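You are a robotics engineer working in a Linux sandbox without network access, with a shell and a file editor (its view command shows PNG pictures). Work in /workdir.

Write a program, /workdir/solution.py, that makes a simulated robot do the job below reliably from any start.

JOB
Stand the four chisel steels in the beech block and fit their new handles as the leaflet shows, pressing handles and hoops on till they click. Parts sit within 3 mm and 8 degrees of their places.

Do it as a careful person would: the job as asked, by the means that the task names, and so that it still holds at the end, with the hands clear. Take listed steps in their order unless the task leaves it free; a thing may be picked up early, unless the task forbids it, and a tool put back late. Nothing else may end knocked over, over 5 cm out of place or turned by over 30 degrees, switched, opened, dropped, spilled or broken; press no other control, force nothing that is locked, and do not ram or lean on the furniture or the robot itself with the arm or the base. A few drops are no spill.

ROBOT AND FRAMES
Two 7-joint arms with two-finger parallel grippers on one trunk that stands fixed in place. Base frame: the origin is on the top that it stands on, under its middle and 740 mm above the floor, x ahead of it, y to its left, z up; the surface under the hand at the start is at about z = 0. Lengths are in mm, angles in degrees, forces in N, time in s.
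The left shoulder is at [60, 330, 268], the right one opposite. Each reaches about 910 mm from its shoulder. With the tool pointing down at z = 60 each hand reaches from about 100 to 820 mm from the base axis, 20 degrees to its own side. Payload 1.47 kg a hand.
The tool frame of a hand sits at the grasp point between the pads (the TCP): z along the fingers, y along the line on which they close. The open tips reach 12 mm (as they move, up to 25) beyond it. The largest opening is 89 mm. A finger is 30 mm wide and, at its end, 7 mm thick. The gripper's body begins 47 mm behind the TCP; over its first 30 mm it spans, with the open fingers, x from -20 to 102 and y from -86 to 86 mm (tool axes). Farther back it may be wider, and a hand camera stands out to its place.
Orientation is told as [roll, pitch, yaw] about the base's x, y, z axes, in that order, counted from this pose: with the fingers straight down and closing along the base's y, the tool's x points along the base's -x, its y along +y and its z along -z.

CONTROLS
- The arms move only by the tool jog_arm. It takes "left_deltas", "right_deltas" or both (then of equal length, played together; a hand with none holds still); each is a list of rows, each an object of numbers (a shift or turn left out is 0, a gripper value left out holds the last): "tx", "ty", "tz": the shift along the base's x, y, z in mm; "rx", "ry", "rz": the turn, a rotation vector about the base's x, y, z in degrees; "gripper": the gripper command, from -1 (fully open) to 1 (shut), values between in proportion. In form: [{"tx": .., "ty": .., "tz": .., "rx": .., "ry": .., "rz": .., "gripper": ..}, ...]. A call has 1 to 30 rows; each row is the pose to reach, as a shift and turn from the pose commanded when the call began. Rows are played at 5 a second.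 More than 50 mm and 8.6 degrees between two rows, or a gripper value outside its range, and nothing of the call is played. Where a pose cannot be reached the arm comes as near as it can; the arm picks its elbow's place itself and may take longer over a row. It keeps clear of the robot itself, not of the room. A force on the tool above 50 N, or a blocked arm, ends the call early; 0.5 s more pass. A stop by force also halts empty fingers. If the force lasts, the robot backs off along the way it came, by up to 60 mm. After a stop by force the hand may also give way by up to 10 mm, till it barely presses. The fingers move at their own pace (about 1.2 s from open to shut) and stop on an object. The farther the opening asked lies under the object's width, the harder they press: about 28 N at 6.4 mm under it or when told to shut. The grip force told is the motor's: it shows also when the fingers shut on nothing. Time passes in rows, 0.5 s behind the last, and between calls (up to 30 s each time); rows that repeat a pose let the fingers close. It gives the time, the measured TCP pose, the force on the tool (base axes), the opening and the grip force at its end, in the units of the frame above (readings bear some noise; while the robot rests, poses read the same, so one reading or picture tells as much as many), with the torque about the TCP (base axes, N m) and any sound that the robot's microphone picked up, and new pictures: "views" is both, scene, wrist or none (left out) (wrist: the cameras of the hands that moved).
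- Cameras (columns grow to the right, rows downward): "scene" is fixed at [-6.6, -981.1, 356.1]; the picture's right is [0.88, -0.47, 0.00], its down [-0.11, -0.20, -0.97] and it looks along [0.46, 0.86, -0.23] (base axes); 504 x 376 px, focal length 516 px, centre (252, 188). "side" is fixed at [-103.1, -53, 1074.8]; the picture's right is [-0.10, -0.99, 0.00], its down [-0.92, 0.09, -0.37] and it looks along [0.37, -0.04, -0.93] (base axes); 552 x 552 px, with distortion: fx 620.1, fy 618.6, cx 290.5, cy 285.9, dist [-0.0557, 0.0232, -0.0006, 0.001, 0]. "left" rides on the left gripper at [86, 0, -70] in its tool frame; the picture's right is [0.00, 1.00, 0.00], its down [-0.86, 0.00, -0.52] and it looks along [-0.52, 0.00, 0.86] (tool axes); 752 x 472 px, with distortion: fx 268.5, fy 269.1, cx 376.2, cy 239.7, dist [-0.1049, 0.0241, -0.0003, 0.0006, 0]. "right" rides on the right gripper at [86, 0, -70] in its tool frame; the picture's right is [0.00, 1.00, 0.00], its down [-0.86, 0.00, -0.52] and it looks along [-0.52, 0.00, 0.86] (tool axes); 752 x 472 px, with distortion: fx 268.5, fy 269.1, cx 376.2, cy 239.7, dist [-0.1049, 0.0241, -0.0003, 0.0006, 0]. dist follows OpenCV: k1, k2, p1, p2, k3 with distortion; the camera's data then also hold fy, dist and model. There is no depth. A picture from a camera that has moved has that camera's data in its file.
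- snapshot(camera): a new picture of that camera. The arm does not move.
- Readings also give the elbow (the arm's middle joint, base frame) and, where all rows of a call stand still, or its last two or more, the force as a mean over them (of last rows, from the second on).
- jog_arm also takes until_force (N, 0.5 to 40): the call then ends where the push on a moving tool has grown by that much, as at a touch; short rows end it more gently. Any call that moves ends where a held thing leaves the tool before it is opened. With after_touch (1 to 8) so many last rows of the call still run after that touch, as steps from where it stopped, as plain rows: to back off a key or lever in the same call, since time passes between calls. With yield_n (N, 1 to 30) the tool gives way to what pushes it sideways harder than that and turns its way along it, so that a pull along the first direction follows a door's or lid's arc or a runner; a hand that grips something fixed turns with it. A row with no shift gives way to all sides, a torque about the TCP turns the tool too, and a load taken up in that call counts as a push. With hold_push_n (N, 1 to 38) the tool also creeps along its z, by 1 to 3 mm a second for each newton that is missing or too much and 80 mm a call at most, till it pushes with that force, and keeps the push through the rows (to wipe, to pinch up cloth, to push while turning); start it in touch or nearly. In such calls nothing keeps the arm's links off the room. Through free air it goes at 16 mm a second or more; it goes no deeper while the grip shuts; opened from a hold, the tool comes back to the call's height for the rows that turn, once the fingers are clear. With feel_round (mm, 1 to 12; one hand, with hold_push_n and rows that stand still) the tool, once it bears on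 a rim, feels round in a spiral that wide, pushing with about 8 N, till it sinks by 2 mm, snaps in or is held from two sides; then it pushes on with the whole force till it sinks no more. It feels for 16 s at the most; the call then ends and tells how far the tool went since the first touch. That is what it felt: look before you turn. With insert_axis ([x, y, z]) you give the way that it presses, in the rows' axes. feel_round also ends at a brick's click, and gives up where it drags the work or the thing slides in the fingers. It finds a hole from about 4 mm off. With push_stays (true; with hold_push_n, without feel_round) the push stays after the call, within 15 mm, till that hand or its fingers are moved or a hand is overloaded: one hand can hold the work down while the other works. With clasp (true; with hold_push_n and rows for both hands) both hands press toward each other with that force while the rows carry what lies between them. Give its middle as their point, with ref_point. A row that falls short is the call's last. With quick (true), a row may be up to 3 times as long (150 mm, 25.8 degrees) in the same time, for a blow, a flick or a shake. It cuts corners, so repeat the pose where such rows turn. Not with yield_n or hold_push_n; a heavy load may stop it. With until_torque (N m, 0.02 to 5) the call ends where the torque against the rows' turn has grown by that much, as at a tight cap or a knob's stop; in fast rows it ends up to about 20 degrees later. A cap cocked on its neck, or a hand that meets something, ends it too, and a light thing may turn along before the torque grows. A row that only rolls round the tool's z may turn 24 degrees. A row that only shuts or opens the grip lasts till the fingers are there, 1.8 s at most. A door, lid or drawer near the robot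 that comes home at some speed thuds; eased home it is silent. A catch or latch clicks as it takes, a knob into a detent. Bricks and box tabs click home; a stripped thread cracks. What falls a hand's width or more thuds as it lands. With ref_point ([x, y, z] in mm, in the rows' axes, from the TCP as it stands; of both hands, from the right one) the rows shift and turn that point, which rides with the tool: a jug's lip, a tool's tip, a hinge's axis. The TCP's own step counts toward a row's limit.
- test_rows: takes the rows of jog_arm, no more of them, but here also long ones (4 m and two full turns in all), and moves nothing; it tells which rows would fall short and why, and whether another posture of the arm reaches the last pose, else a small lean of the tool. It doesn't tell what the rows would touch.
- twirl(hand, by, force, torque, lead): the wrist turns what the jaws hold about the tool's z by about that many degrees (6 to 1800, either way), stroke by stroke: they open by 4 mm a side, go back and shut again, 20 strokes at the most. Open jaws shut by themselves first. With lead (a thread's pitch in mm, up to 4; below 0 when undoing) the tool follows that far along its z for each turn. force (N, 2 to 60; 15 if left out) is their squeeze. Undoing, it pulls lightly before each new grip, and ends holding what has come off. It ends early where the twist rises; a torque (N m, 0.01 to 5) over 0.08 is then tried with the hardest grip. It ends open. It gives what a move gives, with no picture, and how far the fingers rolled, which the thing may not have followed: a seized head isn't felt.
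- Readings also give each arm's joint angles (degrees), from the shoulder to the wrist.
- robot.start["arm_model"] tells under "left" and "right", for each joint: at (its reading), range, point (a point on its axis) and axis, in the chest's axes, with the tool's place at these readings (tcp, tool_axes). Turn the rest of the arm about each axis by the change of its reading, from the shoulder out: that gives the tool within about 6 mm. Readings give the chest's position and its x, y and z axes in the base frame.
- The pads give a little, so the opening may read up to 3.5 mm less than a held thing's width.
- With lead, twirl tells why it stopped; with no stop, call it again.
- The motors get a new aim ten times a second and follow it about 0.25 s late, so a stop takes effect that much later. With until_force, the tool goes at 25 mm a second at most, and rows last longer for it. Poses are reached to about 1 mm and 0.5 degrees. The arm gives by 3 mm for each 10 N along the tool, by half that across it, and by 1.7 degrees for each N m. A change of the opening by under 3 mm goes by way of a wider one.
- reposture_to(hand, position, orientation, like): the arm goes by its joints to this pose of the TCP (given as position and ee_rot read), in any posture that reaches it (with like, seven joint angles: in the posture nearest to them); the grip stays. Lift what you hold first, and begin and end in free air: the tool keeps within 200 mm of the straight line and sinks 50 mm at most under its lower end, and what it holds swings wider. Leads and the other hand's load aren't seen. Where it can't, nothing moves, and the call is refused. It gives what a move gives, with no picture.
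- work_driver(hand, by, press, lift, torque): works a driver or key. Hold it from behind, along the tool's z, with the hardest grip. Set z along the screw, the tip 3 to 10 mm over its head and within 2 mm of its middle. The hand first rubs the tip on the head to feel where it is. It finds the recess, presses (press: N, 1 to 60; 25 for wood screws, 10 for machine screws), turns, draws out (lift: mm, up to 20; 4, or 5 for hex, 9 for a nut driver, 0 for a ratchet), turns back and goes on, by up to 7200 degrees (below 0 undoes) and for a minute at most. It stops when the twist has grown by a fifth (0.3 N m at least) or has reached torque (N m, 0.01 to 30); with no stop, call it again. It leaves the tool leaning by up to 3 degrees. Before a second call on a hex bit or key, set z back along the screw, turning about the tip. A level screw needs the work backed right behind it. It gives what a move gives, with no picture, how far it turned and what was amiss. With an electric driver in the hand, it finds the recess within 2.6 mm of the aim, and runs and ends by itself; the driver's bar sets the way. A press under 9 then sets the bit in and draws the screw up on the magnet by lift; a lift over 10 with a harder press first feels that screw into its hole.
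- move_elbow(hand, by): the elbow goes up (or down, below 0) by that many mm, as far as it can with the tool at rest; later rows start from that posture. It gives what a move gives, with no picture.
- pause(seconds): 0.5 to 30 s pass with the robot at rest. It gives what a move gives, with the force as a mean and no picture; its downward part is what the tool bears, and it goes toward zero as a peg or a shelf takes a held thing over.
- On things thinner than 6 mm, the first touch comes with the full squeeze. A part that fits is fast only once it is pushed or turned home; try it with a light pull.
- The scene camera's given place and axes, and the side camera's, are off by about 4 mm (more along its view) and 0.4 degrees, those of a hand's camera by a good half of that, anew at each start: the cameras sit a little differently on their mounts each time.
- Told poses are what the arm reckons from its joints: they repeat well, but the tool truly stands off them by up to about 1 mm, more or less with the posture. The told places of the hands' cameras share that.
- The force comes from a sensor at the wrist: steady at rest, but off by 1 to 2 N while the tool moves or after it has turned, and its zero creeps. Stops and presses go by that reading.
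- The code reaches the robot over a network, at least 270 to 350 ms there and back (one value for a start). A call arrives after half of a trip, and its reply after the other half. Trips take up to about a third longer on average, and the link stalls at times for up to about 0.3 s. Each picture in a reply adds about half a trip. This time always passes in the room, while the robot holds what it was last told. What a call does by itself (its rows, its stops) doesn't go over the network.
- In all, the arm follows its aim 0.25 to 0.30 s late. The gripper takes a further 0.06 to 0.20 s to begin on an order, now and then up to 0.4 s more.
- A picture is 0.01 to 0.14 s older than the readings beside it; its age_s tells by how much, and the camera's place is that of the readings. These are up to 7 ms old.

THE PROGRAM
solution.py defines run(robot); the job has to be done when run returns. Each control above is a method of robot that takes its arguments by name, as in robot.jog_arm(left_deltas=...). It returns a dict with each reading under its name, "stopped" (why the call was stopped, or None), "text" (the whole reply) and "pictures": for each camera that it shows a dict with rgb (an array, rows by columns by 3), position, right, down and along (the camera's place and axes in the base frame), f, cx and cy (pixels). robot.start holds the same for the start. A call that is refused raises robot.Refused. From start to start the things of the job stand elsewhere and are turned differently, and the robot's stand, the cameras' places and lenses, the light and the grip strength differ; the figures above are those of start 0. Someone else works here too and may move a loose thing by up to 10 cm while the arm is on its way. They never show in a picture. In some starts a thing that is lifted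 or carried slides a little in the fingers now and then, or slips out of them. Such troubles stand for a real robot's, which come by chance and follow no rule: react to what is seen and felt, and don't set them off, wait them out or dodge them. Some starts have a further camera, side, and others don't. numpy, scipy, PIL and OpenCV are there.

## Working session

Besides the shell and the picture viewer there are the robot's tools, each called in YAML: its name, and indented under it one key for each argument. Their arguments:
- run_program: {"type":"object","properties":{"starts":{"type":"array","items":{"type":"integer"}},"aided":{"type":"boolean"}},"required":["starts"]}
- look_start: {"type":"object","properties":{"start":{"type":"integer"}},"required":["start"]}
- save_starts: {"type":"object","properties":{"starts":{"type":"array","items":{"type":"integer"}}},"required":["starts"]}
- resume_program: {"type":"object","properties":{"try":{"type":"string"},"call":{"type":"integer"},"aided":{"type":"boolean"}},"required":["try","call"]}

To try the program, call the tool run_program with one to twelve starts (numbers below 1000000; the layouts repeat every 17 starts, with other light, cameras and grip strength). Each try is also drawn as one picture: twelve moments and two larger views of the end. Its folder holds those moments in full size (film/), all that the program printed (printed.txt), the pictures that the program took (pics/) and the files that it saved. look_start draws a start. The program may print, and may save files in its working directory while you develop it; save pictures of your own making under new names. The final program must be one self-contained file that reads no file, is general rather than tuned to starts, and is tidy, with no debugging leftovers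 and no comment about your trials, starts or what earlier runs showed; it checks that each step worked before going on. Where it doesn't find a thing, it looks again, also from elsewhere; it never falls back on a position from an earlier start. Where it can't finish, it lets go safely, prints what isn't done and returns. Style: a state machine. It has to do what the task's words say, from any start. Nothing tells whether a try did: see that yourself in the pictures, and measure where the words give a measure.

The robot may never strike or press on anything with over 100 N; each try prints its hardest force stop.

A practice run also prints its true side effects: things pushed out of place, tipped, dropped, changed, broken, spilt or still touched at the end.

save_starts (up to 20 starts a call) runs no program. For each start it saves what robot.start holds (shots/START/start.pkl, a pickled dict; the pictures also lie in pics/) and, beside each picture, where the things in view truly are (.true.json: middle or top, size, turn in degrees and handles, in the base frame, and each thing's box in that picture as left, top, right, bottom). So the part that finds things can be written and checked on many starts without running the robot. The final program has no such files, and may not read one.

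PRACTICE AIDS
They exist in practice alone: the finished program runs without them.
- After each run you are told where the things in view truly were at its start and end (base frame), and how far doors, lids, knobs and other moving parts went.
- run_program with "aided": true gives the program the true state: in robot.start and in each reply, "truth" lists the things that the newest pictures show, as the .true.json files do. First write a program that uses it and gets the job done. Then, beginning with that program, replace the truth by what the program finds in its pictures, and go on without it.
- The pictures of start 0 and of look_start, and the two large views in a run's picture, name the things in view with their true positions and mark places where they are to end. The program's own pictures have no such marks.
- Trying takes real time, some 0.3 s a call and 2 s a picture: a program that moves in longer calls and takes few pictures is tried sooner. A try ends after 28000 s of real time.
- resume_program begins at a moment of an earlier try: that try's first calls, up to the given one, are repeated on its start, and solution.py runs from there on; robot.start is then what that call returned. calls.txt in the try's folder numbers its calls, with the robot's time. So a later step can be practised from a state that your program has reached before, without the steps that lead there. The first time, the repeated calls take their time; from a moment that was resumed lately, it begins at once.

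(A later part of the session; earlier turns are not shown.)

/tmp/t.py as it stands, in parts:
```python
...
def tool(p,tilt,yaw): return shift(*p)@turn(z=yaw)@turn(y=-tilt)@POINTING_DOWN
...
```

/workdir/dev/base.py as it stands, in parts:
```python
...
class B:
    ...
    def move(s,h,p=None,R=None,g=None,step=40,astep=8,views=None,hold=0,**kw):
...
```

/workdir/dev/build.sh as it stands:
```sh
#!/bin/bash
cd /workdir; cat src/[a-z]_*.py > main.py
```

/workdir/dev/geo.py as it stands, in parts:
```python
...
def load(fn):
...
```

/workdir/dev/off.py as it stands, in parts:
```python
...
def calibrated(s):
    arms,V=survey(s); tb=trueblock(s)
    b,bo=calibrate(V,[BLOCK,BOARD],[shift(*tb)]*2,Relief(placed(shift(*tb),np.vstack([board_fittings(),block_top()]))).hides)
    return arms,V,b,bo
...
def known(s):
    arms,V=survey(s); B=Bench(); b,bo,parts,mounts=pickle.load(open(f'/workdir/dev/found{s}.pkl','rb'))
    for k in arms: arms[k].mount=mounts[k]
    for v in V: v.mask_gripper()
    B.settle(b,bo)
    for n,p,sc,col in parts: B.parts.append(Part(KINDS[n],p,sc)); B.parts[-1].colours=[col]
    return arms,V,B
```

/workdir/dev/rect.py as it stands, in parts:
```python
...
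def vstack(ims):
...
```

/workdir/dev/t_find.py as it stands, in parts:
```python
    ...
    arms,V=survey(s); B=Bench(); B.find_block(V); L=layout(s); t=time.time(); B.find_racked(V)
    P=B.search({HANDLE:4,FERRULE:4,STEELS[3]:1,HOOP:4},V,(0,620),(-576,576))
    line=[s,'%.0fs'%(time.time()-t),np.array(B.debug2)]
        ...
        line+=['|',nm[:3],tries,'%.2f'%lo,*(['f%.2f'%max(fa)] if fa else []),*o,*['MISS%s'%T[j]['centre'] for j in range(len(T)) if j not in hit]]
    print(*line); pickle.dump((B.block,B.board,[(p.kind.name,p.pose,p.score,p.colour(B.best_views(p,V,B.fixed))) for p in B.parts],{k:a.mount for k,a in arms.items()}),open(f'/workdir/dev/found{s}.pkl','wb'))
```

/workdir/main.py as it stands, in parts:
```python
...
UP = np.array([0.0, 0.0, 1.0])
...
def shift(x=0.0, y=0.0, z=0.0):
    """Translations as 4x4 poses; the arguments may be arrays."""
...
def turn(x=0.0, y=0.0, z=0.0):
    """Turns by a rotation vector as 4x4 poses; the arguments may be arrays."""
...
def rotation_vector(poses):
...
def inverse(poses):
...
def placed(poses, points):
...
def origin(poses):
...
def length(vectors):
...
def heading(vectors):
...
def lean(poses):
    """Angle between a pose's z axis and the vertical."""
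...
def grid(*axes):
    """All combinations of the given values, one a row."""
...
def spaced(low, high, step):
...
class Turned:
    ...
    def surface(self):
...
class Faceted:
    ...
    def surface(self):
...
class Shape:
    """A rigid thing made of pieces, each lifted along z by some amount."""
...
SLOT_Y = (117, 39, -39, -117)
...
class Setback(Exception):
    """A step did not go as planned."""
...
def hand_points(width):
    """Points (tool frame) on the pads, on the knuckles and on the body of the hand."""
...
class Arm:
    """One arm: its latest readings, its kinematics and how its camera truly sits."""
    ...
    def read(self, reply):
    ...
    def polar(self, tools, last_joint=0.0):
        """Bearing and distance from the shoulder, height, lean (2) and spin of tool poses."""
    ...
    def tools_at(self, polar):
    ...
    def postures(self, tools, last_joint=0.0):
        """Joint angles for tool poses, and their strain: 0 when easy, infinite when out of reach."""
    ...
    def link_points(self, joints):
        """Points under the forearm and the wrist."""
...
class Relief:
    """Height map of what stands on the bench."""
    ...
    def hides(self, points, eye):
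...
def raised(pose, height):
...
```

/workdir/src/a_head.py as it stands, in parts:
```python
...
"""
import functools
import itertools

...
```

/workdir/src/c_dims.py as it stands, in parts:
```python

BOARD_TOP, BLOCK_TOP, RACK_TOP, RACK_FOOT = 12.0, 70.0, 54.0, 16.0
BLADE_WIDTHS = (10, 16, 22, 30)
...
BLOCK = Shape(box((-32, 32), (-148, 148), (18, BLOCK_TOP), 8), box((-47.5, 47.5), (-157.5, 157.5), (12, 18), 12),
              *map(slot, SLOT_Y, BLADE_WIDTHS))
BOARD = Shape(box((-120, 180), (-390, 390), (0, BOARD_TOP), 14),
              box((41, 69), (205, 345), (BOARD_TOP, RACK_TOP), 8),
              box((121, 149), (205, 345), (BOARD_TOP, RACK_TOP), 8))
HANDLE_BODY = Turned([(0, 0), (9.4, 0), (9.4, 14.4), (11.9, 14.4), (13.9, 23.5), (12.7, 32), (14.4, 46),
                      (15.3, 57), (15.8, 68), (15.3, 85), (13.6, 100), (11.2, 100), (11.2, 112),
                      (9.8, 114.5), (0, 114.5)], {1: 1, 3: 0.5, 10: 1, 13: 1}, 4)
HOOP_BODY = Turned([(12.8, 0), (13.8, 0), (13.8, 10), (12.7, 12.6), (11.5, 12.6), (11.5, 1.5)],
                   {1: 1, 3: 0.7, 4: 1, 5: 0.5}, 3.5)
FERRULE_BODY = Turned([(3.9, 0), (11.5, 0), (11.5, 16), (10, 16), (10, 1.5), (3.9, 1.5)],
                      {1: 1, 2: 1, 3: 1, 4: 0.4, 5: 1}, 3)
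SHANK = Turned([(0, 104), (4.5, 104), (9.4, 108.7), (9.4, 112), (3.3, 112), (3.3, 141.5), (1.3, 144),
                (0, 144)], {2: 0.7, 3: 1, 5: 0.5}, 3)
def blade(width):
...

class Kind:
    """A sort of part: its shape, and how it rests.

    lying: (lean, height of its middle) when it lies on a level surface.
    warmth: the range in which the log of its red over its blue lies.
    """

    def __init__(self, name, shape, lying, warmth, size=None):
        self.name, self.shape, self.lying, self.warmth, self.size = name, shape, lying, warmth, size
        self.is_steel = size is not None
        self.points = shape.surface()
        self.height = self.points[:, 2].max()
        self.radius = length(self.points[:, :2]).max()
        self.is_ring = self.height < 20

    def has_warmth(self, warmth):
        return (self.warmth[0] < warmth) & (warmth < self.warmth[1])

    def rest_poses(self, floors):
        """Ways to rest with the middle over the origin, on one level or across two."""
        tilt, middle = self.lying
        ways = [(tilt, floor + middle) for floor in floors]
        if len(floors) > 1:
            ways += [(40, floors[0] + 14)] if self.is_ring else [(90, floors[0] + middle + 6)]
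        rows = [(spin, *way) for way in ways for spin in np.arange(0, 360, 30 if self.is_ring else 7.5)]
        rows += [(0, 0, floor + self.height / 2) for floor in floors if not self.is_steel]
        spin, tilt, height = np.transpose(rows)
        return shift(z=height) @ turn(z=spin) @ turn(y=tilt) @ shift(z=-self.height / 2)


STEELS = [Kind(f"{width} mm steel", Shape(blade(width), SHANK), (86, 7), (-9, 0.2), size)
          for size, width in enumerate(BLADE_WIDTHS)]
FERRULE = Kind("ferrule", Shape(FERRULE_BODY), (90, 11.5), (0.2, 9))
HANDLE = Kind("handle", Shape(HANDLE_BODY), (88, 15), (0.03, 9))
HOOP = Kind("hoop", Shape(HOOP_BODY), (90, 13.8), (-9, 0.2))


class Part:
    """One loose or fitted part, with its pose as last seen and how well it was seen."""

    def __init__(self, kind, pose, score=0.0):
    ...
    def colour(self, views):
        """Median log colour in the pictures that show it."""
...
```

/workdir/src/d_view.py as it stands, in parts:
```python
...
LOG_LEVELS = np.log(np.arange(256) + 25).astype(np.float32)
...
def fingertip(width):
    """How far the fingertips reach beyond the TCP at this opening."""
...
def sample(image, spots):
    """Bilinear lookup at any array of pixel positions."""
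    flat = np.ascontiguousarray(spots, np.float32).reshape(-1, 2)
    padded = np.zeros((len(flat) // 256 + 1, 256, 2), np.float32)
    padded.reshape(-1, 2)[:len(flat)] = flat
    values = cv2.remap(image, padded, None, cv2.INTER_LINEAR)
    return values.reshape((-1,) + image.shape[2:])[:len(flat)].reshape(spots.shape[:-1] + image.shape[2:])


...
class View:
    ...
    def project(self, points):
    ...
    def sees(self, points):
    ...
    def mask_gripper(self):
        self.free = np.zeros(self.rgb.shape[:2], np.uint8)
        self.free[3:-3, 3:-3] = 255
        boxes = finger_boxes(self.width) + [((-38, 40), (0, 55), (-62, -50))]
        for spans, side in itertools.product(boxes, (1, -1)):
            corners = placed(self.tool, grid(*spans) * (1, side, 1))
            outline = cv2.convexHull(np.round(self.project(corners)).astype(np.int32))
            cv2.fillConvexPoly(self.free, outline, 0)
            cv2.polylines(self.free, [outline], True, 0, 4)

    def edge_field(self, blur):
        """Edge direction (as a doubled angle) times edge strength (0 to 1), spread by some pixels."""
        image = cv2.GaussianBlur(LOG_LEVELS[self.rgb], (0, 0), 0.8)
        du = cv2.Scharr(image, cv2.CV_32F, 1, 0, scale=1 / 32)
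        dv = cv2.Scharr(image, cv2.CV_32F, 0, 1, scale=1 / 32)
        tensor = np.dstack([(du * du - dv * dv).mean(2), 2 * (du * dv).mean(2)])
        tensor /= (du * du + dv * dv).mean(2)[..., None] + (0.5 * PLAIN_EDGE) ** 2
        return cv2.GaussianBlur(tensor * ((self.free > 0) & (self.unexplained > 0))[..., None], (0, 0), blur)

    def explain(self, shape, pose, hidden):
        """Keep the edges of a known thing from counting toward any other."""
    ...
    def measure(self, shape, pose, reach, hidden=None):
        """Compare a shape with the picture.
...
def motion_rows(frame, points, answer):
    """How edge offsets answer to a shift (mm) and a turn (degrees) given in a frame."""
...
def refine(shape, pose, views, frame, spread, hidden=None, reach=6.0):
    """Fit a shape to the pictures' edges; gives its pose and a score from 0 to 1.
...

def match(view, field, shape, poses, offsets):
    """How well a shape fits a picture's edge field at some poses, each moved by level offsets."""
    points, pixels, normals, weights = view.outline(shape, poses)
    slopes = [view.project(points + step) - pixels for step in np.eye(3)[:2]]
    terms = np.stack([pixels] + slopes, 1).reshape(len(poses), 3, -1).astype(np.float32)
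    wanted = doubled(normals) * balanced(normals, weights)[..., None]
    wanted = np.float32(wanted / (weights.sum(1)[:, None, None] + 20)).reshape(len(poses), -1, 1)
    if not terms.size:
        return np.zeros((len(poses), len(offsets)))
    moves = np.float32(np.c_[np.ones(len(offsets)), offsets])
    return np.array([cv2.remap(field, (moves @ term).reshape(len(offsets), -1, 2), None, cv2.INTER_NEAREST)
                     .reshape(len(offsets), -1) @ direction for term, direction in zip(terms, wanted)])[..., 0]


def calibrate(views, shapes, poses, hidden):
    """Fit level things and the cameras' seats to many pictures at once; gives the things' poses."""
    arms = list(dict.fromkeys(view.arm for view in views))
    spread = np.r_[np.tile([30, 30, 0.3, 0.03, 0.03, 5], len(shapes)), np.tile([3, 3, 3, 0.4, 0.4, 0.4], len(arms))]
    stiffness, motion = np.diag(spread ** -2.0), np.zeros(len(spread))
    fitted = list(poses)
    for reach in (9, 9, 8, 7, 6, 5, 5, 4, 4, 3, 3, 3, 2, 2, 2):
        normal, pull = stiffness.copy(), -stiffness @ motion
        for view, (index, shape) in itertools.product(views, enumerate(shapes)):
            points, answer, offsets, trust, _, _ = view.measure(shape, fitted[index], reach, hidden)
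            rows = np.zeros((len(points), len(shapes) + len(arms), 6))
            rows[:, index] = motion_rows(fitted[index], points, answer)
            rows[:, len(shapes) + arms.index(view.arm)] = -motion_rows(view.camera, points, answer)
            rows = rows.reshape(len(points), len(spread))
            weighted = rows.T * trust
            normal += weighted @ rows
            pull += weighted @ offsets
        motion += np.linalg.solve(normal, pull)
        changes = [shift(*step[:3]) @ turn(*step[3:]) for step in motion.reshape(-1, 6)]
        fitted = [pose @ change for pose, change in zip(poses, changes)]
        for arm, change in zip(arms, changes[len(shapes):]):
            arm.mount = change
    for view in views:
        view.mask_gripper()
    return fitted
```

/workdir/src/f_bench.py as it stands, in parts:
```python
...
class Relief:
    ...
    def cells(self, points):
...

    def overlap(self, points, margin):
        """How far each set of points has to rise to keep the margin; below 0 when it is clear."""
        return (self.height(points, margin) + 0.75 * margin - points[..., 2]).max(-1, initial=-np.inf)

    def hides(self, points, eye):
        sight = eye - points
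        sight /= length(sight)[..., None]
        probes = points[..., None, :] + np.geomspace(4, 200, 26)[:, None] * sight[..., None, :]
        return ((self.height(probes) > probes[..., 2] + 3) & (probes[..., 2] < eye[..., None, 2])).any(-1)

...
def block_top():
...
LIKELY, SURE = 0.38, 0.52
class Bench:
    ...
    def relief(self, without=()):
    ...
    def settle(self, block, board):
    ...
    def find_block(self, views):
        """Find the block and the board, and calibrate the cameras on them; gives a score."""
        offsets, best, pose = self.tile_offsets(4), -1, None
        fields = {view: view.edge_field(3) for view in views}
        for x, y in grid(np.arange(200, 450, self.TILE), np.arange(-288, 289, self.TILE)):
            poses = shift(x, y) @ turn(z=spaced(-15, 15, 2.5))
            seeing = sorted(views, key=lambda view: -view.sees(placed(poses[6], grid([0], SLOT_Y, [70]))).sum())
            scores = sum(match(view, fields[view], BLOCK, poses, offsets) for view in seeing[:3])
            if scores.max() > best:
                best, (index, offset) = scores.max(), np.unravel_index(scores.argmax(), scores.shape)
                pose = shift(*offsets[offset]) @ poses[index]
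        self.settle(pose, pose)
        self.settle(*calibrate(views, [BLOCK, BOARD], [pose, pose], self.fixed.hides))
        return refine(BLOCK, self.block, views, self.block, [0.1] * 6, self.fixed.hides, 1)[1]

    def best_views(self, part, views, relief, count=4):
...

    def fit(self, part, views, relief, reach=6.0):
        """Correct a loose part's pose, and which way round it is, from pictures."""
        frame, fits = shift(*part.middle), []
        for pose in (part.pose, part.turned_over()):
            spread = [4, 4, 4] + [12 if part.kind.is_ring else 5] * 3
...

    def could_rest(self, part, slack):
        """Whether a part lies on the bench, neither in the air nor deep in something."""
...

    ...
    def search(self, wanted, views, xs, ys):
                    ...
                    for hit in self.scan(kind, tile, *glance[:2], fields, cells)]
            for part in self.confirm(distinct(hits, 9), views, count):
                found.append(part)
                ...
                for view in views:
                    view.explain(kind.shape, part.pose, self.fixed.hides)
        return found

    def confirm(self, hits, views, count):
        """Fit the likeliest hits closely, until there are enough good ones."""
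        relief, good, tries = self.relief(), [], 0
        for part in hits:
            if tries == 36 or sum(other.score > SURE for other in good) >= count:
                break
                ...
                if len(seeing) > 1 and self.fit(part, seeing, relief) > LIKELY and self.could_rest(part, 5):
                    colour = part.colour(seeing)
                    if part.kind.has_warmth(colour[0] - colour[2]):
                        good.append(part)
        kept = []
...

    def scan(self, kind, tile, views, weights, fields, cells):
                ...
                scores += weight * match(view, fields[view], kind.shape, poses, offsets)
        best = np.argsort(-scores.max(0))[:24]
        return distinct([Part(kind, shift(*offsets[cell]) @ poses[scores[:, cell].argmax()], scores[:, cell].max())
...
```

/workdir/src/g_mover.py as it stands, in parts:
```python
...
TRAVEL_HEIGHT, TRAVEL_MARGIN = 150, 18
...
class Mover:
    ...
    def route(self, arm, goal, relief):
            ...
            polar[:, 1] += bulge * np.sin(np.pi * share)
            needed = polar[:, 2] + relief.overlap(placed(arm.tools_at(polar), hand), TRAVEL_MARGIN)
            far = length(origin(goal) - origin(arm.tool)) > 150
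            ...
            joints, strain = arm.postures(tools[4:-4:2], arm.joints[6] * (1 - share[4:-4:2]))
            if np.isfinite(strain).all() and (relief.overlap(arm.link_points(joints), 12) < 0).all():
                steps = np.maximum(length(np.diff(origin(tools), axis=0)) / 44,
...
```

View /workdir/start0/pics/000_side.png

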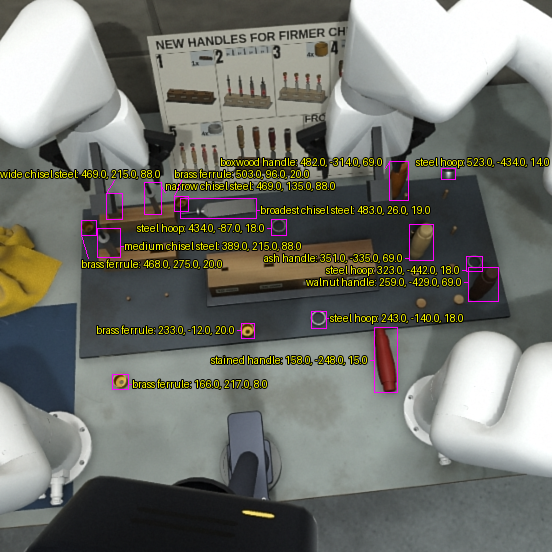

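```bash
cd /workdir; python3 - <<'EOF'
import re
p='src/c_dims.py'; s=open(p).read()
a=s.index('class Kind:')
s=s[:a].rstrip()+'''


class Kind:
    """A sort of part: its shape, how it rests, where it is held and where it belongs.

    lying: (lean, height of its middle) when it lies on a level surface.
    warmth: the range in which the log of its red over its blue lies.
    holds: (from height, to height, width, whether round) of the stretches that the pads may bear on.
    seat: the height of its foot over the steel's foot when it is fitted.
    entry: how far above its seat it first meets what it goes on or in.
    """

    def __init__(self, name, shape, lying, warmth, holds, seat, entry, size=None):
        self.name, self.shape, self.lying, self.warmth = name, shape, lying, warmth
        self.holds, self.seat, self.entry, self.size = holds, seat, entry, size
        self.is_steel = size is not None
        self.points = shape.surface()
        self.height = self.points[:, 2].max()
        self.radius = length(self.points[:, :2]).max()
        self.is_ring = self.height < 20

    def has_warmth(self, warmth):
        return (self.warmth[0] < warmth) & (warmth < self.warmth[1])

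    def rest_poses(self, floors):
        """Ways to lie and ways to stand with the middle over the origin, on one level or across two."""
        tilt, middle = self.lying
        ways = [(tilt, floor + middle) for floor in floors]
        if len(floors) > 1:
            ways += [(40, floors[0] + 14)] if self.is_ring else [(90, floors[0] + middle + 6)]
        rows = [(spin, *way) for way in ways for spin in np.arange(0, 360, 30 if self.is_ring else 7.5)]
        rows += [(0, 0, floor + self.height / 2) for floor in floors if not self.is_steel]
        spin, tilt, height = np.transpose(rows)
        return shift(z=height) @ turn(z=spin) @ turn(y=tilt) @ shift(z=-self.height / 2)


STEELS = [Kind(f"{width} mm steel", Shape(blade(width), SHANK), (86, 7), (-9, 0.2),
               [(115, 141, 6.6, True), (55, 90, width, False)], 0, BLOCK_TOP - SLOT_FOOT, size)
          for size, width in enumerate(BLADE_WIDTHS)]
FERRULE = Kind("ferrule", Shape(FERRULE_BODY), (90, 11.5), (0.2, 9), [(0, 16, 23, True)], 112, 32)
HANDLE = Kind("handle", Shape(HANDLE_BODY), (88, 15), (0.03, 9), [(60, 80, 31.6, True)], 114, 30)
HOOP = Kind("hoop", Shape(HOOP_BODY), (90, 13.8), (-9, 0.2), [(0, 10, 27.6, True)], 214, 14.5)


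def build(size):
    """The kinds of part that make up one chisel, in the leaflet's order."""
    return [STEELS[size], FERRULE, HANDLE, HOOP]


class Part:
    """One loose or fitted part, with its pose as last seen and how well it was seen."""

    def __init__(self, kind, pose, score=0.0):
        self.kind, self.pose, self.score = kind, pose, score
        self.size = kind.size
        self.colour = np.zeros(3)
        self.failures = 0

    @property
    def middle(self):
        return placed(self.pose, self.kind.height / 2 * UP[None])[0]

    @property
    def points(self):
        return placed(self.pose, self.kind.points)

    @property
    def upright(self):
        return lean(self.pose) < 8

    def meets(self, other):
        """Whether the two would take up the same room."""
        if length(self.middle - other.middle) > (self.kind.height + other.kind.height) / 2 + 15:
            return False
        local = placed(inverse(other.pose), self.points[::5])
        inside = (length(local[:, :2]) < other.kind.radius - 2) & (local[:, 2] > 0) & (local[:, 2] < other.kind.height)
        return inside.mean() > 0.12 or length(self.middle - other.middle) < 12

    def look_alikes(self):
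        """This pose, and those most easily mistaken for it."""
        if self.kind.is_steel:
            return self.pose @ turn(z=[0] if self.upright else [0, 180, 45, -45, 135, -135])
        half = self.kind.height / 2
        return self.pose @ shift(z=half) @ turn(y=[0, 180]) @ shift(z=-half)

    def read_colour(self, views):
        """Note its median log colour in the pictures that show it."""
        points = self.points[::7]
        levels = [LOG_LEVELS[sample(view.rgb, view.project(points[view.sees(points)]))] for view in views]
        self.colour = np.median(np.vstack(levels), axis=0)
'''
s=s.replace("BOARD_TOP, BLOCK_TOP, RACK_TOP, RACK_FOOT = 12.0, 70.0, 54.0, 16.0","BOARD_TOP, BLOCK_TOP, SLOT_FOOT, RACK_TOP, RACK_FOOT = 12.0, 70.0, 28.0, 54.0, 16.0")
open(p,'w').write(s)

p='src/d_view.py'; s=open(p).read()
old=s[s.index('def calibrate('):]
new='''def calibrate(views, shapes, poses, hidden, reach):
    """Fit level things and the cameras' seats to many pictures at once; gives the things' poses."""
    arms = list(dict.fromkeys(view.arm for view in views))
    spread = np.r_[np.tile([30, 30, 0.3, 0.03, 0.03, 5], len(shapes)), np.tile([3, 3, 3, 0.4, 0.4, 0.4], len(arms))]
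    motion = np.concatenate([np.zeros(6 * len(shapes))]
                            + [np.r_[origin(arm.mount), rotation_vector(arm.mount)] for arm in arms])
    stiffness, fitted = np.diag(spread ** -2.0), list(poses)
    for reach in np.repeat(np.arange(reach, 1, -1), 2):
        normal, pull = stiffness.copy(), -stiffness @ motion
        for view, (index, shape) in itertools.product(views, enumerate(shapes)):
            points, answer, offsets, trust, _, _ = view.measure(shape, fitted[index], reach, hidden)
            rows = np.zeros((len(points), len(shapes) + len(arms), 6))
            rows[:, index] = motion_rows(fitted[index], points, answer)
            rows[:, len(shapes) + arms.index(view.arm)] = -motion_rows(view.camera, points, answer)
            rows = rows.reshape(len(points), len(spread))
            weighted = rows.T * trust
            normal += weighted @ rows
            pull += weighted @ offsets
        motion += np.linalg.solve(normal, pull)
        changes = [shift(*step[:3]) @ turn(*step[3:]) for step in motion.reshape(-1, 6)]
        fitted = [pose @ change for pose, change in zip(poses, changes)]
        for arm, change in zip(arms, changes[len(shapes):]):
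            arm.mount = change
    for view in views:
        view.mask_gripper()
    return fitted
'''
s=s.replace(old,new).replace('\n\n\n\ndef match','\n\n\ndef match')
s=s.replace('''    def edge_field(self, blur):''','''    def mask(self, points):
        """Leave out what lies behind a convex thing."""
        outline = cv2.convexHull(np.round(self.project(points)).astype(np.int32))
        cv2.fillConvexPoly(self.free, outline, 0)
        cv2.polylines(self.free, [outline], True, 0, 4)

    def edge_field(self, blur):''')
s=s.replace('''            corners = placed(self.tool, grid(*spans) * (1, side, 1))
            outline = cv2.convexHull(np.round(self.project(corners)).astype(np.int32))
            cv2.fillConvexPoly(self.free, outline, 0)
            cv2.polylines(self.free, [outline], True, 0, 4)
''','''            self.mask(placed(self.tool, grid(*spans) * (1, side, 1)))
''')
s=s.replace('''    flat = np.ascontiguousarray(spots, np.float32).reshape(-1, 2)''','''    flat = np.ascontiguousarray(spots, np.float32).reshape(-1, 2)''')
open(p,'w').write(s)

p='src/f_bench.py'; s=open(p).read()
s=s.replace('''    def overlap(self, points, margin):
        """How far each set of points has to rise to keep the margin; below 0 when it is clear."""
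        return (self.height(points, margin) + 0.75 * margin - points[..., 2]).max(-1, initial=-np.inf)
''','''    def overlap(self, points, margin):
        """How far each set of points reaches below the tops of things within a margin; below 0 when clear."""
        return (self.height(points, margin) - points[..., 2]).max(-1, initial=-np.inf)

    def room(self, points, height):
        """How far each point is from anything that stands taller than a height."""
        open_ground = (self.heights <= height).astype(np.uint8)
        return self.CELL * cv2.distanceTransform(open_ground, cv2.DIST_L2, 5)[self.cells(points)]
''')
s=s.replace("calibrate(views, [BLOCK, BOARD], [pose, pose], self.fixed.hides))","calibrate(views, [BLOCK, BOARD], [pose, pose], self.fixed.hides, 9))")
old=s[s.index('    def fit(self, part'):s.index('    def could_rest')]
new='''    def recalibrate(self, views):
        """Calibrate the cameras once more, now also on the parts that stand level."""
        level = [part for part in self.parts if part.upright and part.score > SURE and not part.kind.is_steel]
        block, board, *poses = calibrate(views, [BLOCK, BOARD] + [part.kind.shape for part in level],
                                         [self.block, self.board] + [part.pose for part in level],
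                                         self.fixed.hides, 4)
        self.settle(block, board)
        for part, pose in zip(level, poses):
            part.pose = pose

    def fit(self, part, views, relief, reach=6.0):
        """Correct a loose part's pose, and which way round it is, from pictures."""
        kind, frame, fits = part.kind, shift(*part.middle), []
        for pose in part.look_alikes():
            spread = [4, 4, 4] + [12 if kind.is_ring else 8] * 3
            pose, score = refine(kind.shape, pose, views, frame, spread, relief.hides, reach)
            if not kind.is_steel:
                middle, tilt = Part(kind, pose).middle, lean(pose)
                floor = self.fixed.height(middle)
                if min(tilt, 180 - tilt) < 12 and abs(middle[2] - kind.height / 2 - floor) < 5:
                    pose = (shift(*middle[:2], floor + kind.height / 2) @ turn(y=180 * (tilt > 90))
                            @ shift(z=-kind.height / 2))
                    pose, score = refine(kind.shape, pose, views, frame, [3, 3, 0.3, 0.01, 0.01, 0.01],
                                         relief.hides, 3)
                else:
                    pose = shift(*origin(pose)) @ turn(z=heading(pose[:3, 2])) @ turn(y=tilt)
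            fits.append((pose, score))
            if len(fits) == 1 and score < LIKELY - 0.15:
                break
        part.pose, part.score = max(fits, key=lambda fit: fit[1])
        return part.score

'''
s=s.replace(old,new)
s=s.replace('''            for part in self.confirm(distinct(hits, 9), views, count):''','''            for part in self.confirm(hits, views, count):''')
s=s.replace('''                    view.explain(kind.shape, part.pose, self.fixed.hides)
        return found''','''                    view.explain(kind.shape, part.pose, self.fixed.hides)
        for view in views:
            view.unexplained[:] = 1
        return found''')
s=s.replace('''        for part in hits:
            if tries == 36''','''        for part in distinct(hits, 9, 30):
            if tries == 44''')
s=s.replace('''                    colour = part.colour(seeing)
                    if part.kind.has_warmth(colour[0] - colour[2]):''','''                    part.read_colour(seeing)
                    if part.kind.has_warmth(part.colour[0] - part.colour[2]):''')
old=s[s.index('        best = np.argsort(-scores.max(0))[:24]'):]
new='''        hits = []
        for group in (lean(poses) < 1, lean(poses) > 1):
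            alike = scores * group[:, None]
            hits += [Part(kind, shift(*offsets[cell]) @ poses[alike[:, cell].argmax()], alike[:, cell].max())
                     for cell in np.argsort(-alike.max(0))[:24] if group.any()]
        return distinct(hits, 9, 30)


def distinct(parts, distance, angle=180):
    """The parts by falling score, without those that lie near a better one and lean like it."""
    parts = sorted(parts, key=lambda part: -part.score)
    middles, leans = np.array([part.middle for part in parts]), np.array([lean(part.pose) for part in parts])
    kept = []
    for index, middle in enumerate(middles):
        if ((length(middles[kept] - middle) > distance) | (np.abs(leans[kept] - leans[index]) > angle)).all():
            kept.append(index)
    return [parts[index] for index in kept]
'''
s=s.replace(old,new)
open(p,'w').write(s)

p='src/g_mover.py'; s=open(p).read()
s=s.replace("needed = polar[:, 2] + relief.overlap(placed(arm.tools_at(polar), hand), TRAVEL_MARGIN)","needed = polar[:, 2] + relief.overlap(placed(arm.tools_at(polar), hand), TRAVEL_MARGIN) + 14")
s=s.replace("(relief.overlap(arm.link_points(joints), 12) < 0).all()","(relief.overlap(arm.link_points(joints), 12) < -9).all()")
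open(p,'w').write(s)

p='dev/t_find.py'; s=open(p).read()
s=s.replace("(0,620),(-576,576))","(0,576),(-576,576)); m0={k:a.mount for k,a in arms.items()}; B.recalibrate(V)")
s=s.replace("p.colour(B.best_views(p,V,B.fixed))","p.colour")
s=s.replace("    print(*line);","    line+=['| dm',*[origin(inverse(m0[k])@a.mount).round(1) for k,a in arms.items()]]\n    print(*line);")
open(p,'w').write(s)
p='dev/off.py'; s=open(p).read()
s=s.replace("B.parts[-1].colours=[col]","B.parts[-1].colour=col").replace("block_top()]))).hides)","block_top()]))).hides,9)")
open(p,'w').write(s)
EOF
bash dev/build.sh; cd dev; (python3 t_find.py 34 35 36 37 38 39 40 41 42 > /tmp/f1.txt 2>&1 &) ; python3 t_find.py 43 44 45 46 47 48 49 50 > /tmp/f2.txt 2>&1; sleep 30; cat /tmp/f1.txt /tmp/f2.txt
```

```text
43 20s [0.58 0.54 0.54 0.13] | han 4 0.60 | fer 39 0.49 | bro 1 0.58 | hoo 4 0.64 | dm [-0.1 -0.1  0.1] [-0.5 -0.1  0.2]
44 24s [0.44 0.56 0.55 0.1 ] | han 4 0.65 | fer 4 0.67 | bro 6 0.60 | hoo 4 0.66 | dm [-0.  -0.   0.3] [ 0.  -0.1  0.3]
45 21s [0.53 0.57 0.54 0.07] | han 4 0.59 | fer 4 0.58 | bro 1 0.57 | hoo 4 0.64 | dm [ 0.  -0.3  0.6] [-0.   0.4  0.1]
46 20s [0.6  0.62 0.6  0.06] | han 4 0.61 | fer 4 0.65 | bro 1 0.68 | hoo 4 0.61 | dm [ 0.  -0.3  0.4] [-0.   0.1  0.1]
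47 20s [0.63 0.58 0.65 0.11] | han 4 0.59 | fer 5 0.61 | bro 1 0.62 | hoo 5 0.53 | dm [-0.  -0.3  0.5] [ 0.2 -0.   0.3]
48 22s [0.54 0.6  0.54 0.13] | han 4 0.62 | fer 4 0.55 | bro 1 0.65 | hoo 4 0.65 | dm [-0.1  0.1  0.4] [ 0.  -0.1  0.3]
49 22s [0.67 0.65 0.66 0.14] | han 4 0.57 | fer 4 0.70 | bro 1 0.64 | hoo 4 0.65 | dm [ 0.  -0.2  0.3] [-0.2 -0.2  0.1]
50 22s [0.6  0.63 0.61 0.12] | han 4 0.59 | fer 4 0.69 | bro 1 0.66 | hoo 4 0.61 | dm [ 0.1 -0.2  0.3] [-0.2  0.   0.1]
```

```bash
cd /workdir; cat > src/h_plan.py <<'EOF'


# ---------------------------------------------------------------- planning

HOVER, LOOKING_HEIGHT, TIP_CLEARANCE = 22, 140, 2.2
SPINS = np.arange(0, 360, 15)
CAMERA = np.array([[86.0, 0.0, -70.0]])

Move = collections.namedtuple("Move", "cost arm pick grasp width opening goal")


def radius_by_height(points):
    """The outline that points sweep out round the z axis, as a function of height."""
    radii = np.zeros(1000)
    np.maximum.at(radii, np.round(points[:, 2]).astype(int) + 500, length(points[:, :2]))
    radii = np.maximum(radii, np.minimum(np.roll(radii, 1), np.roll(radii, -1)))
    return lambda heights: radii[np.round(heights).astype(int) + 500]


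class Hold:
    """The ways to hold a part by one stretch of it: tool poses in its frame, before any roll about its axis."""

    def __init__(self, kind, low, high, width, is_round):
        self.width, self.rolls = width, SPINS if is_round else (0, 180)
        half, tip, step = (high - low) / 2, fingertip(width), 1.25 if kind.is_ring else 2.5
        tilt, aside, depth = grid(SPINS, spaced(-12 - half, 12 + half, 2 * step), spaced(-half, half + 14, step)).T
        tools = shift(z=low + half) @ turn(y=tilt) @ POINTING_DOWN @ shift(aside, 0, depth - tip)
        x, _, z = np.moveaxis(placed(inverse(tools), spaced(low, high, 1)[:, None] * UP), -1, 0)
        inside = np.minimum(15 - np.abs(x), np.minimum(tip - z, z - tip + 36))
        borne = np.clip(inside / 4 + 0.5, 0, 1).mean(1) * 2 * half
        faces = placed(tools, grid(spaced(-17, 17, 4), [width / 2], spaced(tip - 66, tip + 2, 4)))

        def clear_of(points):
            return (length(faces[..., :2]) > radius_by_height(points)(faces[..., 2]) - 0.1).all(1)

        keep = (borne > (4.5 if kind.is_ring else 9)) & clear_of(kind.points)
        below = [other.points + (other.seat - kind.seat) * UP for other in build(3) if other.seat < kind.seat]
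        self.tools, self.tilt = tools[keep], tilt[keep]
        self.suits_seat = clear_of(np.vstack(below + [kind.points]))[keep]
        self.cost = (2 * min(2 * half, 20) / borne[keep].clip(0, 20) - 2
                     + 0.1 * (8 - inside[keep].clip(0, 8).mean(1)) + (aside[keep] / 40) ** 2)
        self.lever = abs(low + half - 0.45 * kind.height)
        self.corners = grid((-15, 15), (-width / 2 - 8, width / 2 + 8), [tip])


@functools.cache
def holds_of(kind):
    return [Hold(kind, *stretch) for stretch in kind.holds]


def tilt_cost(tools):
    """What it costs to hold the tool off the vertical, and to close it along a slope."""
    tilt, slope = 180 - lean(tools), np.degrees(np.arcsin(np.abs(tools[..., 2, 1]).clip(0, 1)))
    return np.where((tilt < 68) & (slope < 22), (tilt / 40) ** 2 + tilt / 60 + (slope / 12) ** 2, np.inf)


def crowding(tools, width, opening, others, everything):
    """0 where the hand has room to spare round a part, more where it is tight, infinite where it would touch."""
    pads, knuckles, body = hand_points(round(opening))
    pads = np.vstack([pads, hand_points(round(width))[0][::2]])
    cost = np.zeros(len(tools))
    for points, relief, margin, above, wish in ((pads, others, 2, TIP_CLEARANCE, 6), (body, everything, 12, 8, 20),
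                                                (knuckles, others, 6, 5, 12)):
        free = np.isfinite(cost)
        points = placed(tools[free], points)
        tight = relief.overlap(points, wish) > 0
        cost[free] += np.where(relief.overlap(points, margin) < -above, tight, np.inf)
    return cost


def reach_cost(arm, tools, relief):
    """The strain of holding the tool at some poses and a hand's width over them."""
    joints, strain = arm.postures(np.concatenate([tools, raised(tools, 80)]))
    strain[relief.overlap(arm.link_points(joints), 12) > -9] = np.inf
    return strain.reshape(2, -1).max(0)


def clear_above(tools, relief, floor=0):
    """Tool poses, raised as far as it takes to keep the open hand well over the relief and over a height."""
    points = placed(tools, np.vstack([points[::3] for points in hand_points(89)]))
    rise = np.maximum(relief.overlap(points, 20) + 20, floor - points[..., 2].min(-1))
    return raised(tools, np.maximum(rise, 0))


class Planner:
    """Chooses viewpoints, grasps and places to set things down."""

    def __init__(self, bench, arms):
        self.bench, self.arms = bench, arms

    def nearest_arm(self, point):
        return min(self.arms, key=lambda arm: length(point - arm.shoulder))

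    def viewpoint(self, points, arm, earlier=()):
        """A tool pose from which the arm's camera shows some points well, and from another side than before."""
        relief, middle = self.bench.relief(), points.mean(0)
        yaw, pitch, aside = grid(SPINS[::2], (-20, 0, 25), (-50, 0, 50)).T
        tools = shift(*middle) @ turn(z=yaw) @ turn(y=pitch) @ POINTING_DOWN @ shift(-aside, 0, -100)
        tools = clear_above(tools, relief, LOOKING_HEIGHT)
        eyes = placed(tools, CAMERA)
        around = self.bench.relief([part for part in self.bench.parts if length(part.middle - middle) < 15])
        shown = ~around.hides(points[::len(points) // 30 + 1], eyes)
        x, _, z = (placed(inverse(tools), middle[None]) - CAMERA)[:, 0].T
        sights = (eyes[:, 0] - middle) / length(eyes[:, 0] - middle)[:, None]
        cost = (6 * (1 - shown.mean(1)) + length(eyes[:, 0] - middle) / 60 + reach_cost(arm, tools, relief)
                + ((np.degrees(np.arctan2(-x, z)) - 25) / 25) ** 2 + ((sights[:, 2] - 0.85) / 0.15) ** 2
                + self.spin_cost(arm, tools, arm.tool[None]))
        for view in earlier:
            cost += 12 * np.maximum(0, sights @ (view.eye - middle) / length(view.eye - middle) - 0.7)
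        if not np.isfinite(cost.min()):
            raise Setback("no viewpoint is within reach")
        return tools[cost.argmin()]

    @staticmethod
    def spin_cost(arm, tools, before):
        return np.abs(arm.polar(tools)[:, 5] - arm.polar(before)[:, 5]) / 400

    def picks(self, part, attitude, fitting, others):
        """Grasps with room where a part is, that suit the attitude in which it is to be let go.

        Gives rows of (cost, tool pose, grasp, width, opening, how far the part has to fall in the end).
        """
        kind, everything, rows = part.kind, Relief(part.points, others), []
        foot = placed(attitude, kind.points)[:, 2].min()
        for hold in holds_of(kind):
            fall = np.maximum(0, foot + TIP_CLEARANCE + 0.1 - placed(attitude @ hold.tools, hold.corners)[..., 2].min(1))
            ending = np.where(hold.suits_seat, 0, np.inf) if fitting else np.where(fall < 13, fall / 4, np.inf)
            base = hold.cost + ending + tilt_cost(attitude @ hold.tools) + hold.lever * lean(part.pose) / 5000
            usable = np.flatnonzero(np.isfinite(base))
            for roll, spare in itertools.product(hold.rolls, (16, 9)):
                rolled = turn(z=roll) @ hold.tools[usable]
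                tools = part.pose @ rolled
                cost = base[usable] + tilt_cost(tools) + (spare < 10) * 1.2
                cost += kind.is_steel * abs(np.sin(np.radians(roll)))
                cost[others.overlap(placed(tools, hold.corners), 0) > -TIP_CLEARANCE] = np.inf
                for tilt in np.unique(hold.tilt[usable][np.isfinite(cost)]):
                    group = np.flatnonzero(np.isfinite(cost) & (hold.tilt[usable] == tilt))
                    group = group[np.argsort(cost[group])]
                    group = np.r_[group[:3], group[3::len(group) // 14 + 1]]
                    total = cost[group] + crowding(tools[group], hold.width, hold.width + spare, others, everything)
                    best = group[total.argmin()]
                    grasp = rolled[best] if kind.is_steel else hold.tools[usable[best]]
                    rows.append((total.min(), tools[best], grasp, hold.width, hold.width + spare,
                                 0 if fitting else fall[usable[best]]))
        return sorted((row for row in rows if np.isfinite(row[0])), key=lambda row: row[0])

    def moves(self, part, goals, goal_costs, favourite, stack=None):
        """Ways to bring a part to one of some goal poses that lean alike, best first.

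        stack: the parts that it is fitted onto, or None where it is only set down.
        """
        others, beside = self.bench.relief([part]), self.bench.relief([part] + (stack or []))
        picks = self.picks(part, turn(y=lean(goals[0]) * np.sign(goals[0][2, 0]) * -1), stack is not None, others)
        if not picks:
            return []
        costs, tools = (np.array([row[item] for row in picks]) for item in (0, 1))
        ranked = [(cost, arm, row) for arm in self.arms
                  for cost, row in zip(costs + reach_cost(arm, tools, others) + (arm is not favourite)
                                       + self.spin_cost(arm, tools, arm.tool[None]), picks) if np.isfinite(cost)]
        places = np.unique(origin(goals), axis=0)
        everything = Relief(np.vstack([placed(goals[0], part.kind.points) - origin(goals[0]) + place
                                       for place in places]), others)
        moves = []
        for cost, arm, (_, pick, grasp, width, opening, fall) in sorted(ranked, key=lambda item: item[0])[:160]:
            if moves and cost > min(move.cost for move in moves) - 0.4:
                break
            tools = raised(goals, fall) @ grasp
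            total = goal_costs + crowding(tools, width, opening, beside, everything)
            free = np.argsort(total)[:min(96, np.isfinite(total).sum())]
            if len(free):
                total = total[free] + reach_cost(arm, tools[free], others) + self.spin_cost(arm, tools[free], pick[None])
                goal = raised(goals[free[total.argmin()]], fall)
                moves += [Move(cost + total.min(), arm, pick, grasp, width, opening, goal)] * np.isfinite(total).any()
        return sorted(moves, key=lambda move: move.cost)

    def fitting(self, part, seat, stack, arm):
        """Ways to fit a part at a seat; a steel is to show its bevel to the robot."""
        spins = np.array([0, 180]) if part.kind.is_steel else SPINS
        return self.moves(part, seat @ turn(z=spins), spins * part.kind.is_steel / 30, arm, stack)

    def free_spots(self, part):
        """Level places on the board with room round them, and what they cost."""
        relief = self.bench.relief([part])
        spots = placed(self.bench.board, grid(np.arange(-95, 156, 10), np.arange(-360, 361, 10), [BOARD_TOP]))
        near, tall = relief.room(spots, BOARD_TOP + 1), relief.room(spots, 40)
        costs = (np.maximum(0, 50 - near) / 10 + np.maximum(0, 110 - tall) / 30 + length(spots - part.middle) / 300
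                 + 3 * (length(spots - part.middle) < 50))
        chosen = []
        for index in np.argsort(costs):
            if near[index] > 28 and len(chosen) < 5 and (length(spots[chosen] - spots[index]) > 70).all():
                chosen.append(index)
        return spots[chosen], costs[chosen]

    def parking(self, part, tilt, arm):
        """Ways to set a part down on a free spot, upright or tilted."""
        spots, costs = self.free_spots(part)
        attitudes = turn(z=SPINS) @ turn(y=tilt) @ shift(z=-part.kind.height / 2)
        goals = shift(*spots.T)[:, None] @ raised(attitudes, -placed(attitudes[0], part.kind.points)[:, 2].min())
        return self.moves(part, goals.reshape(-1, 4, 4), np.repeat(costs, len(SPINS)), arm) if len(spots) else []
EOF
cat /tmp/f1.txt
```

```text
34 21s [0.48 0.48 0.47 0.1 ] | han 4 0.53 | fer 4 0.57 | bro 1 0.58 | hoo 4 0.54 (d3 40/40) | dm [ 0.2 -0.1  0.2] [-0.4 -0.3  0. ]
35 20s [0.63 0.63 0.64 0.2 ] | han 4 0.55 | fer 4 0.66 | bro 1 0.66 | hoo 4 0.71 | dm [-0.  -0.2  0.2] [-0.5 -0.6 -0.5]
36 32s [0.61 0.66 0.58 0.16] | han 4 0.58 | fer 4 0.71 | bro 44 0.49 (d1 82/78) | hoo 4 0.58 | dm [-0.1 -0.4  0.3] [ 0.1 -0.   0.3]
37 24s [0.65 0.67 0.63 0.12] | han 44 0.44 | fer 4 0.62 | bro 1 0.70 | hoo 4 0.58 (d1 0/180) | dm [ 0.  -0.   0.3] [ 0.2 -0.1  0.1]
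38 21s [0.61 0.61 0.61 0.17] | han 4 0.61 | fer 4 0.71 | bro 1 0.66 | hoo 4 0.55 | dm [ 0.1 -0.2  0.3] [-0.1 -0.5  0.3]
39 25s [0.58 0.58 0.56 0.15] | han 44 0.39 | fer 5 0.57 | bro 1 0.67 | hoo 4 0.54 (d0 179/0) | dm [-0.1 -0.1  0.2] [ 0.2 -0.   0.2]
40 23s [0.66 0.66 0.63 0.16] | han 4 0.66 | fer 4 0.75 | bro 1 0.69 | hoo 4 0.74 (d0 0/180) | dm [-0.  -0.1  0.2] [-0.  -0.3  0.1]
41 29s [0.6  0.57 0.57 0.12] | han 4 0.61 | fer 4 0.56 | bro 44 0.48 | hoo 4 0.61 | dm [-0.2  0.1  0.2] [-0.1 -0.1  0. ]
42 20s [0.63 0.64 0.62 0.09] | han 4 0.71 | fer 4 0.74 | bro 1 0.59 | hoo 5 0.59 | dm [-0.  -0.1  0.4] [-0.1  0.2  0.2]
```

```bash
cd /workdir; python3 - <<'EOF'
p='src/h_plan.py'; s=open(p).read()
s=s.replace("turn(y=lean(goals[0]) * np.sign(goals[0][2, 0]) * -1)","goals[0]")
open(p,'w').write(s)
p='src/a_head.py'; s=open(p).read()
s=s.replace("import functools\n","import collections\nimport functools\n")
open(p,'w').write(s)
EOF
bash dev/build.sh; cat > dev/t_plan.py <<'EOF'
from off import *
def desc(m,part):
    t=m.goal@m.grasp
    def tl(T): return '%+d'%((180-lean(T))*np.sign(T[2,0]+1e-6))
    return '%s%.1f[%s>%s%s]'%(m.arm.name[0],m.cost,tl(m.pick),tl(t),' n' if m.opening-m.width<10 else '')
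for s in map(int,sys.argv[1:]):
    _,V,B=known(s); st=pickle.load(open(f'/workdir/shots/{s%17}/start.pkl','rb'))
    arms=[Arm(n,st) for n in ('left','right')]; P=Planner(B,arms); stacks=[[],[],[],[]]; out=[]; t0=time.time(); n=0
    for k,p in enumerate([p for p in B.parts if p.kind is HANDLE]): p.size=k
    for step in range(4):
        todo=[p for p in B.parts if p.kind in [build(k)[step] for k in range(4)]]
        todo.sort(key=lambda p:p.upright); out.append('|'); tries=0
        while todo and tries<9:
            tries+=1
            p=todo.pop(0); size=p.size if p.size is not None else [k for k in range(4) if len(stacks[k])==step][0]
            seat=B.block@shift(0,SLOT_Y[size],SLOT_FOOT+p.kind.seat); arm=P.nearest_arm(p.middle); n+=1
            if p.kind is HOOP and not p.upright:
                ms=P.parking(p,0,arm) or sorted(P.parking(p,90,arm)+P.parking(p,-90,arm),key=lambda m:m.cost)
                if ms:
                    out.append('park'+desc(ms[0],p)+'f%d'%(placed(ms[0].goal,p.kind.points)[:,2].min()-12)); p.pose=ms[0].goal; p.pose=raised(p.pose,12-p.points[:,2].min()); todo.insert(0,p); continue
            ms=P.fitting(p,seat,stacks[size],arm)
            if not ms: out.append('NONE(%d,%d)'%tuple(p.middle[:2])); todo.append(p); continue
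            out.append(desc(ms[0],p)+('(%d,%d)'%tuple(p.middle[:2]) if ms[0].cost>6 else '')); p.pose=ms[0].goal; stacks[size].append(p)
    print(s%17,'%.1fs'%((time.time()-t0)/n),*out,flush=True)
EOF
cd dev; python3 -c "
from off import *
t=time.time()
for k in (STEELS[3],FERRULE,HANDLE,HOOP):
    for h in holds_of(k): print(k.name,len(h.tools),h.suits_seat.sum(),h.cost.min(),time.time()-t)
"; time python3 t_plan.py 34 35
```

```text
30 mm steel 559 559 0.16296296296296298 0.16312789916992188
30 mm steel 70 70 0.1797222222222221 0.1631762981414795
ferrule 6596 3849 0.0 0.2874033451080322
handle 1516 1516 0.005850970017636613 0.31542420387268066
hoop 5147 1059 0.0 0.3733799457550049Traceback (most recent call last):
  File "/workdir/dev/t_plan.py", line 21, in <module>
    ms=P.fitting(p,seat,stacks[size],arm)
  File "/workdir/main.py", line 1270, in fitting
    return self.moves(part, seat @ turn(z=spins), spins * part.kind.is_steel / 30, arm, stack)
           ~~~~~~~~~~^^^^^^^^^^^^^^^^^^^^^^^^^^^^^^^^^^^^^^^^^^^^^^^^^^^^^^^^^^^^^^^^^^^^^^^^^
  File "/workdir/main.py", line 1264, in moves
    moves += [Move(cost + total.min(), arm, pick, grasp, width, opening, goal)] * np.isfinite(total).any()
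             ~~~~~~~~~~~~~~~~~~~~~~~~~~~~~~~~~~~~~~~~~~~~~~~~~~~~~~~~~~~~~~~~~~~^~~~~~~~~~~~~~~~~~~~~~~~~~
TypeError: can't multiply sequence by non-int of type 'numpy.bool'

real	0m1.594s
user	0m1.781s
sys	0m0.100s
```

```bash
cd /workdir; python3 - <<'EOF'
p='src/h_plan.py'; s=open(p).read()
s=s.replace('''        def clear_of(points):
            return (length(faces[..., :2]) > radius_by_height(points)(faces[..., 2]) - 0.1).all(1)
''','''        def clear_of(points, slack):
            return (length(faces[..., :2]) + slack > radius_by_height(points)(faces[..., 2])).all(1)
''')
s=s.replace("clear_of(kind.points)\n","clear_of(kind.points, 0.7)\n")
s=s.replace("self.suits_seat = clear_of(np.vstack(below + [kind.points]))[keep]","self.suits_seat = clear_of(np.vstack(below + [0 * UP]), 0)[keep]")
s=s.replace('''            if len(free):
                total = total[free] + reach_cost(arm, tools[free], others) + self.spin_cost(arm, tools[free], pick[None])
                goal = raised(goals[free[total.argmin()]], fall)
                moves += [Move(cost + total.min(), arm, pick, grasp, width, opening, goal)] * np.isfinite(total).any()
        return sorted(moves, key=lambda move: move.cost)
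''','''            if len(free):
                total = total[free] + reach_cost(arm, tools[free], others) + self.spin_cost(arm, tools[free], pick[None])
                if np.isfinite(total).any():
                    goal = raised(goals[free[total.argmin()]], fall)
                    moves.append(Move(cost + total.min(), arm, pick, grasp, width, opening, goal))
        return sorted(moves, key=lambda move: move.cost)
''')
open(p,'w').write(s)
EOF
bash dev/build.sh; cd dev; (python3 t_plan.py 34 35 36 37 38 39 40 41 42 > /tmp/f1.txt 2>&1 &) ; time python3 t_plan.py 43 44 45 46 47 48 49 50 > /tmp/f2.txt 2>&1; sleep 20; cat /tmp/f1.txt /tmp/f2.txt
```

```text
Traceback (most recent call last):
  File "/workdir/dev/t_plan.py", line 15, in <module>
    p=todo.pop(0); size=p.size if p.size is not None else [k for k in range(4) if len(stacks[k])==step][0]
                                                          ~~~~~~~~~~~~~~~~~~~~~~~~~~~~~~~~~~~~~~~~~~~~~^^^
IndexError: list index out of range
Traceback (most recent call last):
  File "/workdir/dev/t_plan.py", line 15, in <module>
    p=todo.pop(0); size=p.size if p.size is not None else [k for k in range(4) if len(stacks[k])==step][0]
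                                                          ~~~~~~~~~~~~~~~~~~~~~~~~~~~~~~~~~~~~~~~~~~~~~^^^
IndexError: list index out of range
real	0m4.138s
user	0m3.957s
sys	0m0.172s
```

```bash
cd /workdir/dev; cat > /tmp/t.py <<'EOF'
import sys; sys.path.insert(0,'/workdir/dev')
from off import *
s=34
_,V,B=known(s); st=pickle.load(open(f'/workdir/shots/{s%17}/start.pkl','rb'))
arms=[Arm(n,st) for n in ('left','right')]; P=Planner(B,arms)
for p in B.parts:
    if not p.kind.is_steel: continue
    seat=B.block@shift(0,SLOT_Y[p.size],SLOT_FOOT); others=B.relief([p])
    pk=P.picks(p,seat,True,others); print(p.kind.name,len(pk),[round(r[0],1) for r in pk[:5]])
    for r in pk[:3]:
        tools=seat@turn(z=[0,180])@r[2]
        print(crowding(tools,r[3],r[4],others,others),reach_cost(arms[0],tools,others),reach_cost(arms[0],r[1][None],others),origin(tools[0]))
EOF
python3 /tmp/t.py
```

```text
10 mm steel 422 [np.float64(0.2), np.float64(0.2), np.float64(0.5), np.float64(0.5), np.float64(0.5)]
[0. 0.] [0. 0.] [0.] [333.69  17.95 168.86]
[0. 0.] [0. 0.] [0.] [333.69  17.95 168.86]
[0. 0.] [0. 0.] [0.] [333.69  17.95 168.86]
16 mm steel 422 [np.float64(0.2), np.float64(0.2), np.float64(0.4), np.float64(0.4), np.float64(0.4)]
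[0. 0.] [0. 0.] [0.78] [333.35 -60.05 168.94]
[0. 0.] [0. 0.] [0.] [333.35 -60.05 168.94]
[0. 0.] [0. 0.] [0.] [333.35 -60.05 168.94]
22 mm steel 422 [np.float64(0.2), np.float64(0.2), np.float64(0.5), np.float64(0.5), np.float64(0.5)]
[0. 0.] [0. 0.] [1.] [ 333.02 -138.05  169.03]
[0. 0.] [0. 0.] [0.] [ 333.02 -138.05  169.03]
[0. 0.] [0. 0.] [0.] [ 333.02 -138.05  169.03]
30 mm steel 0 []
```

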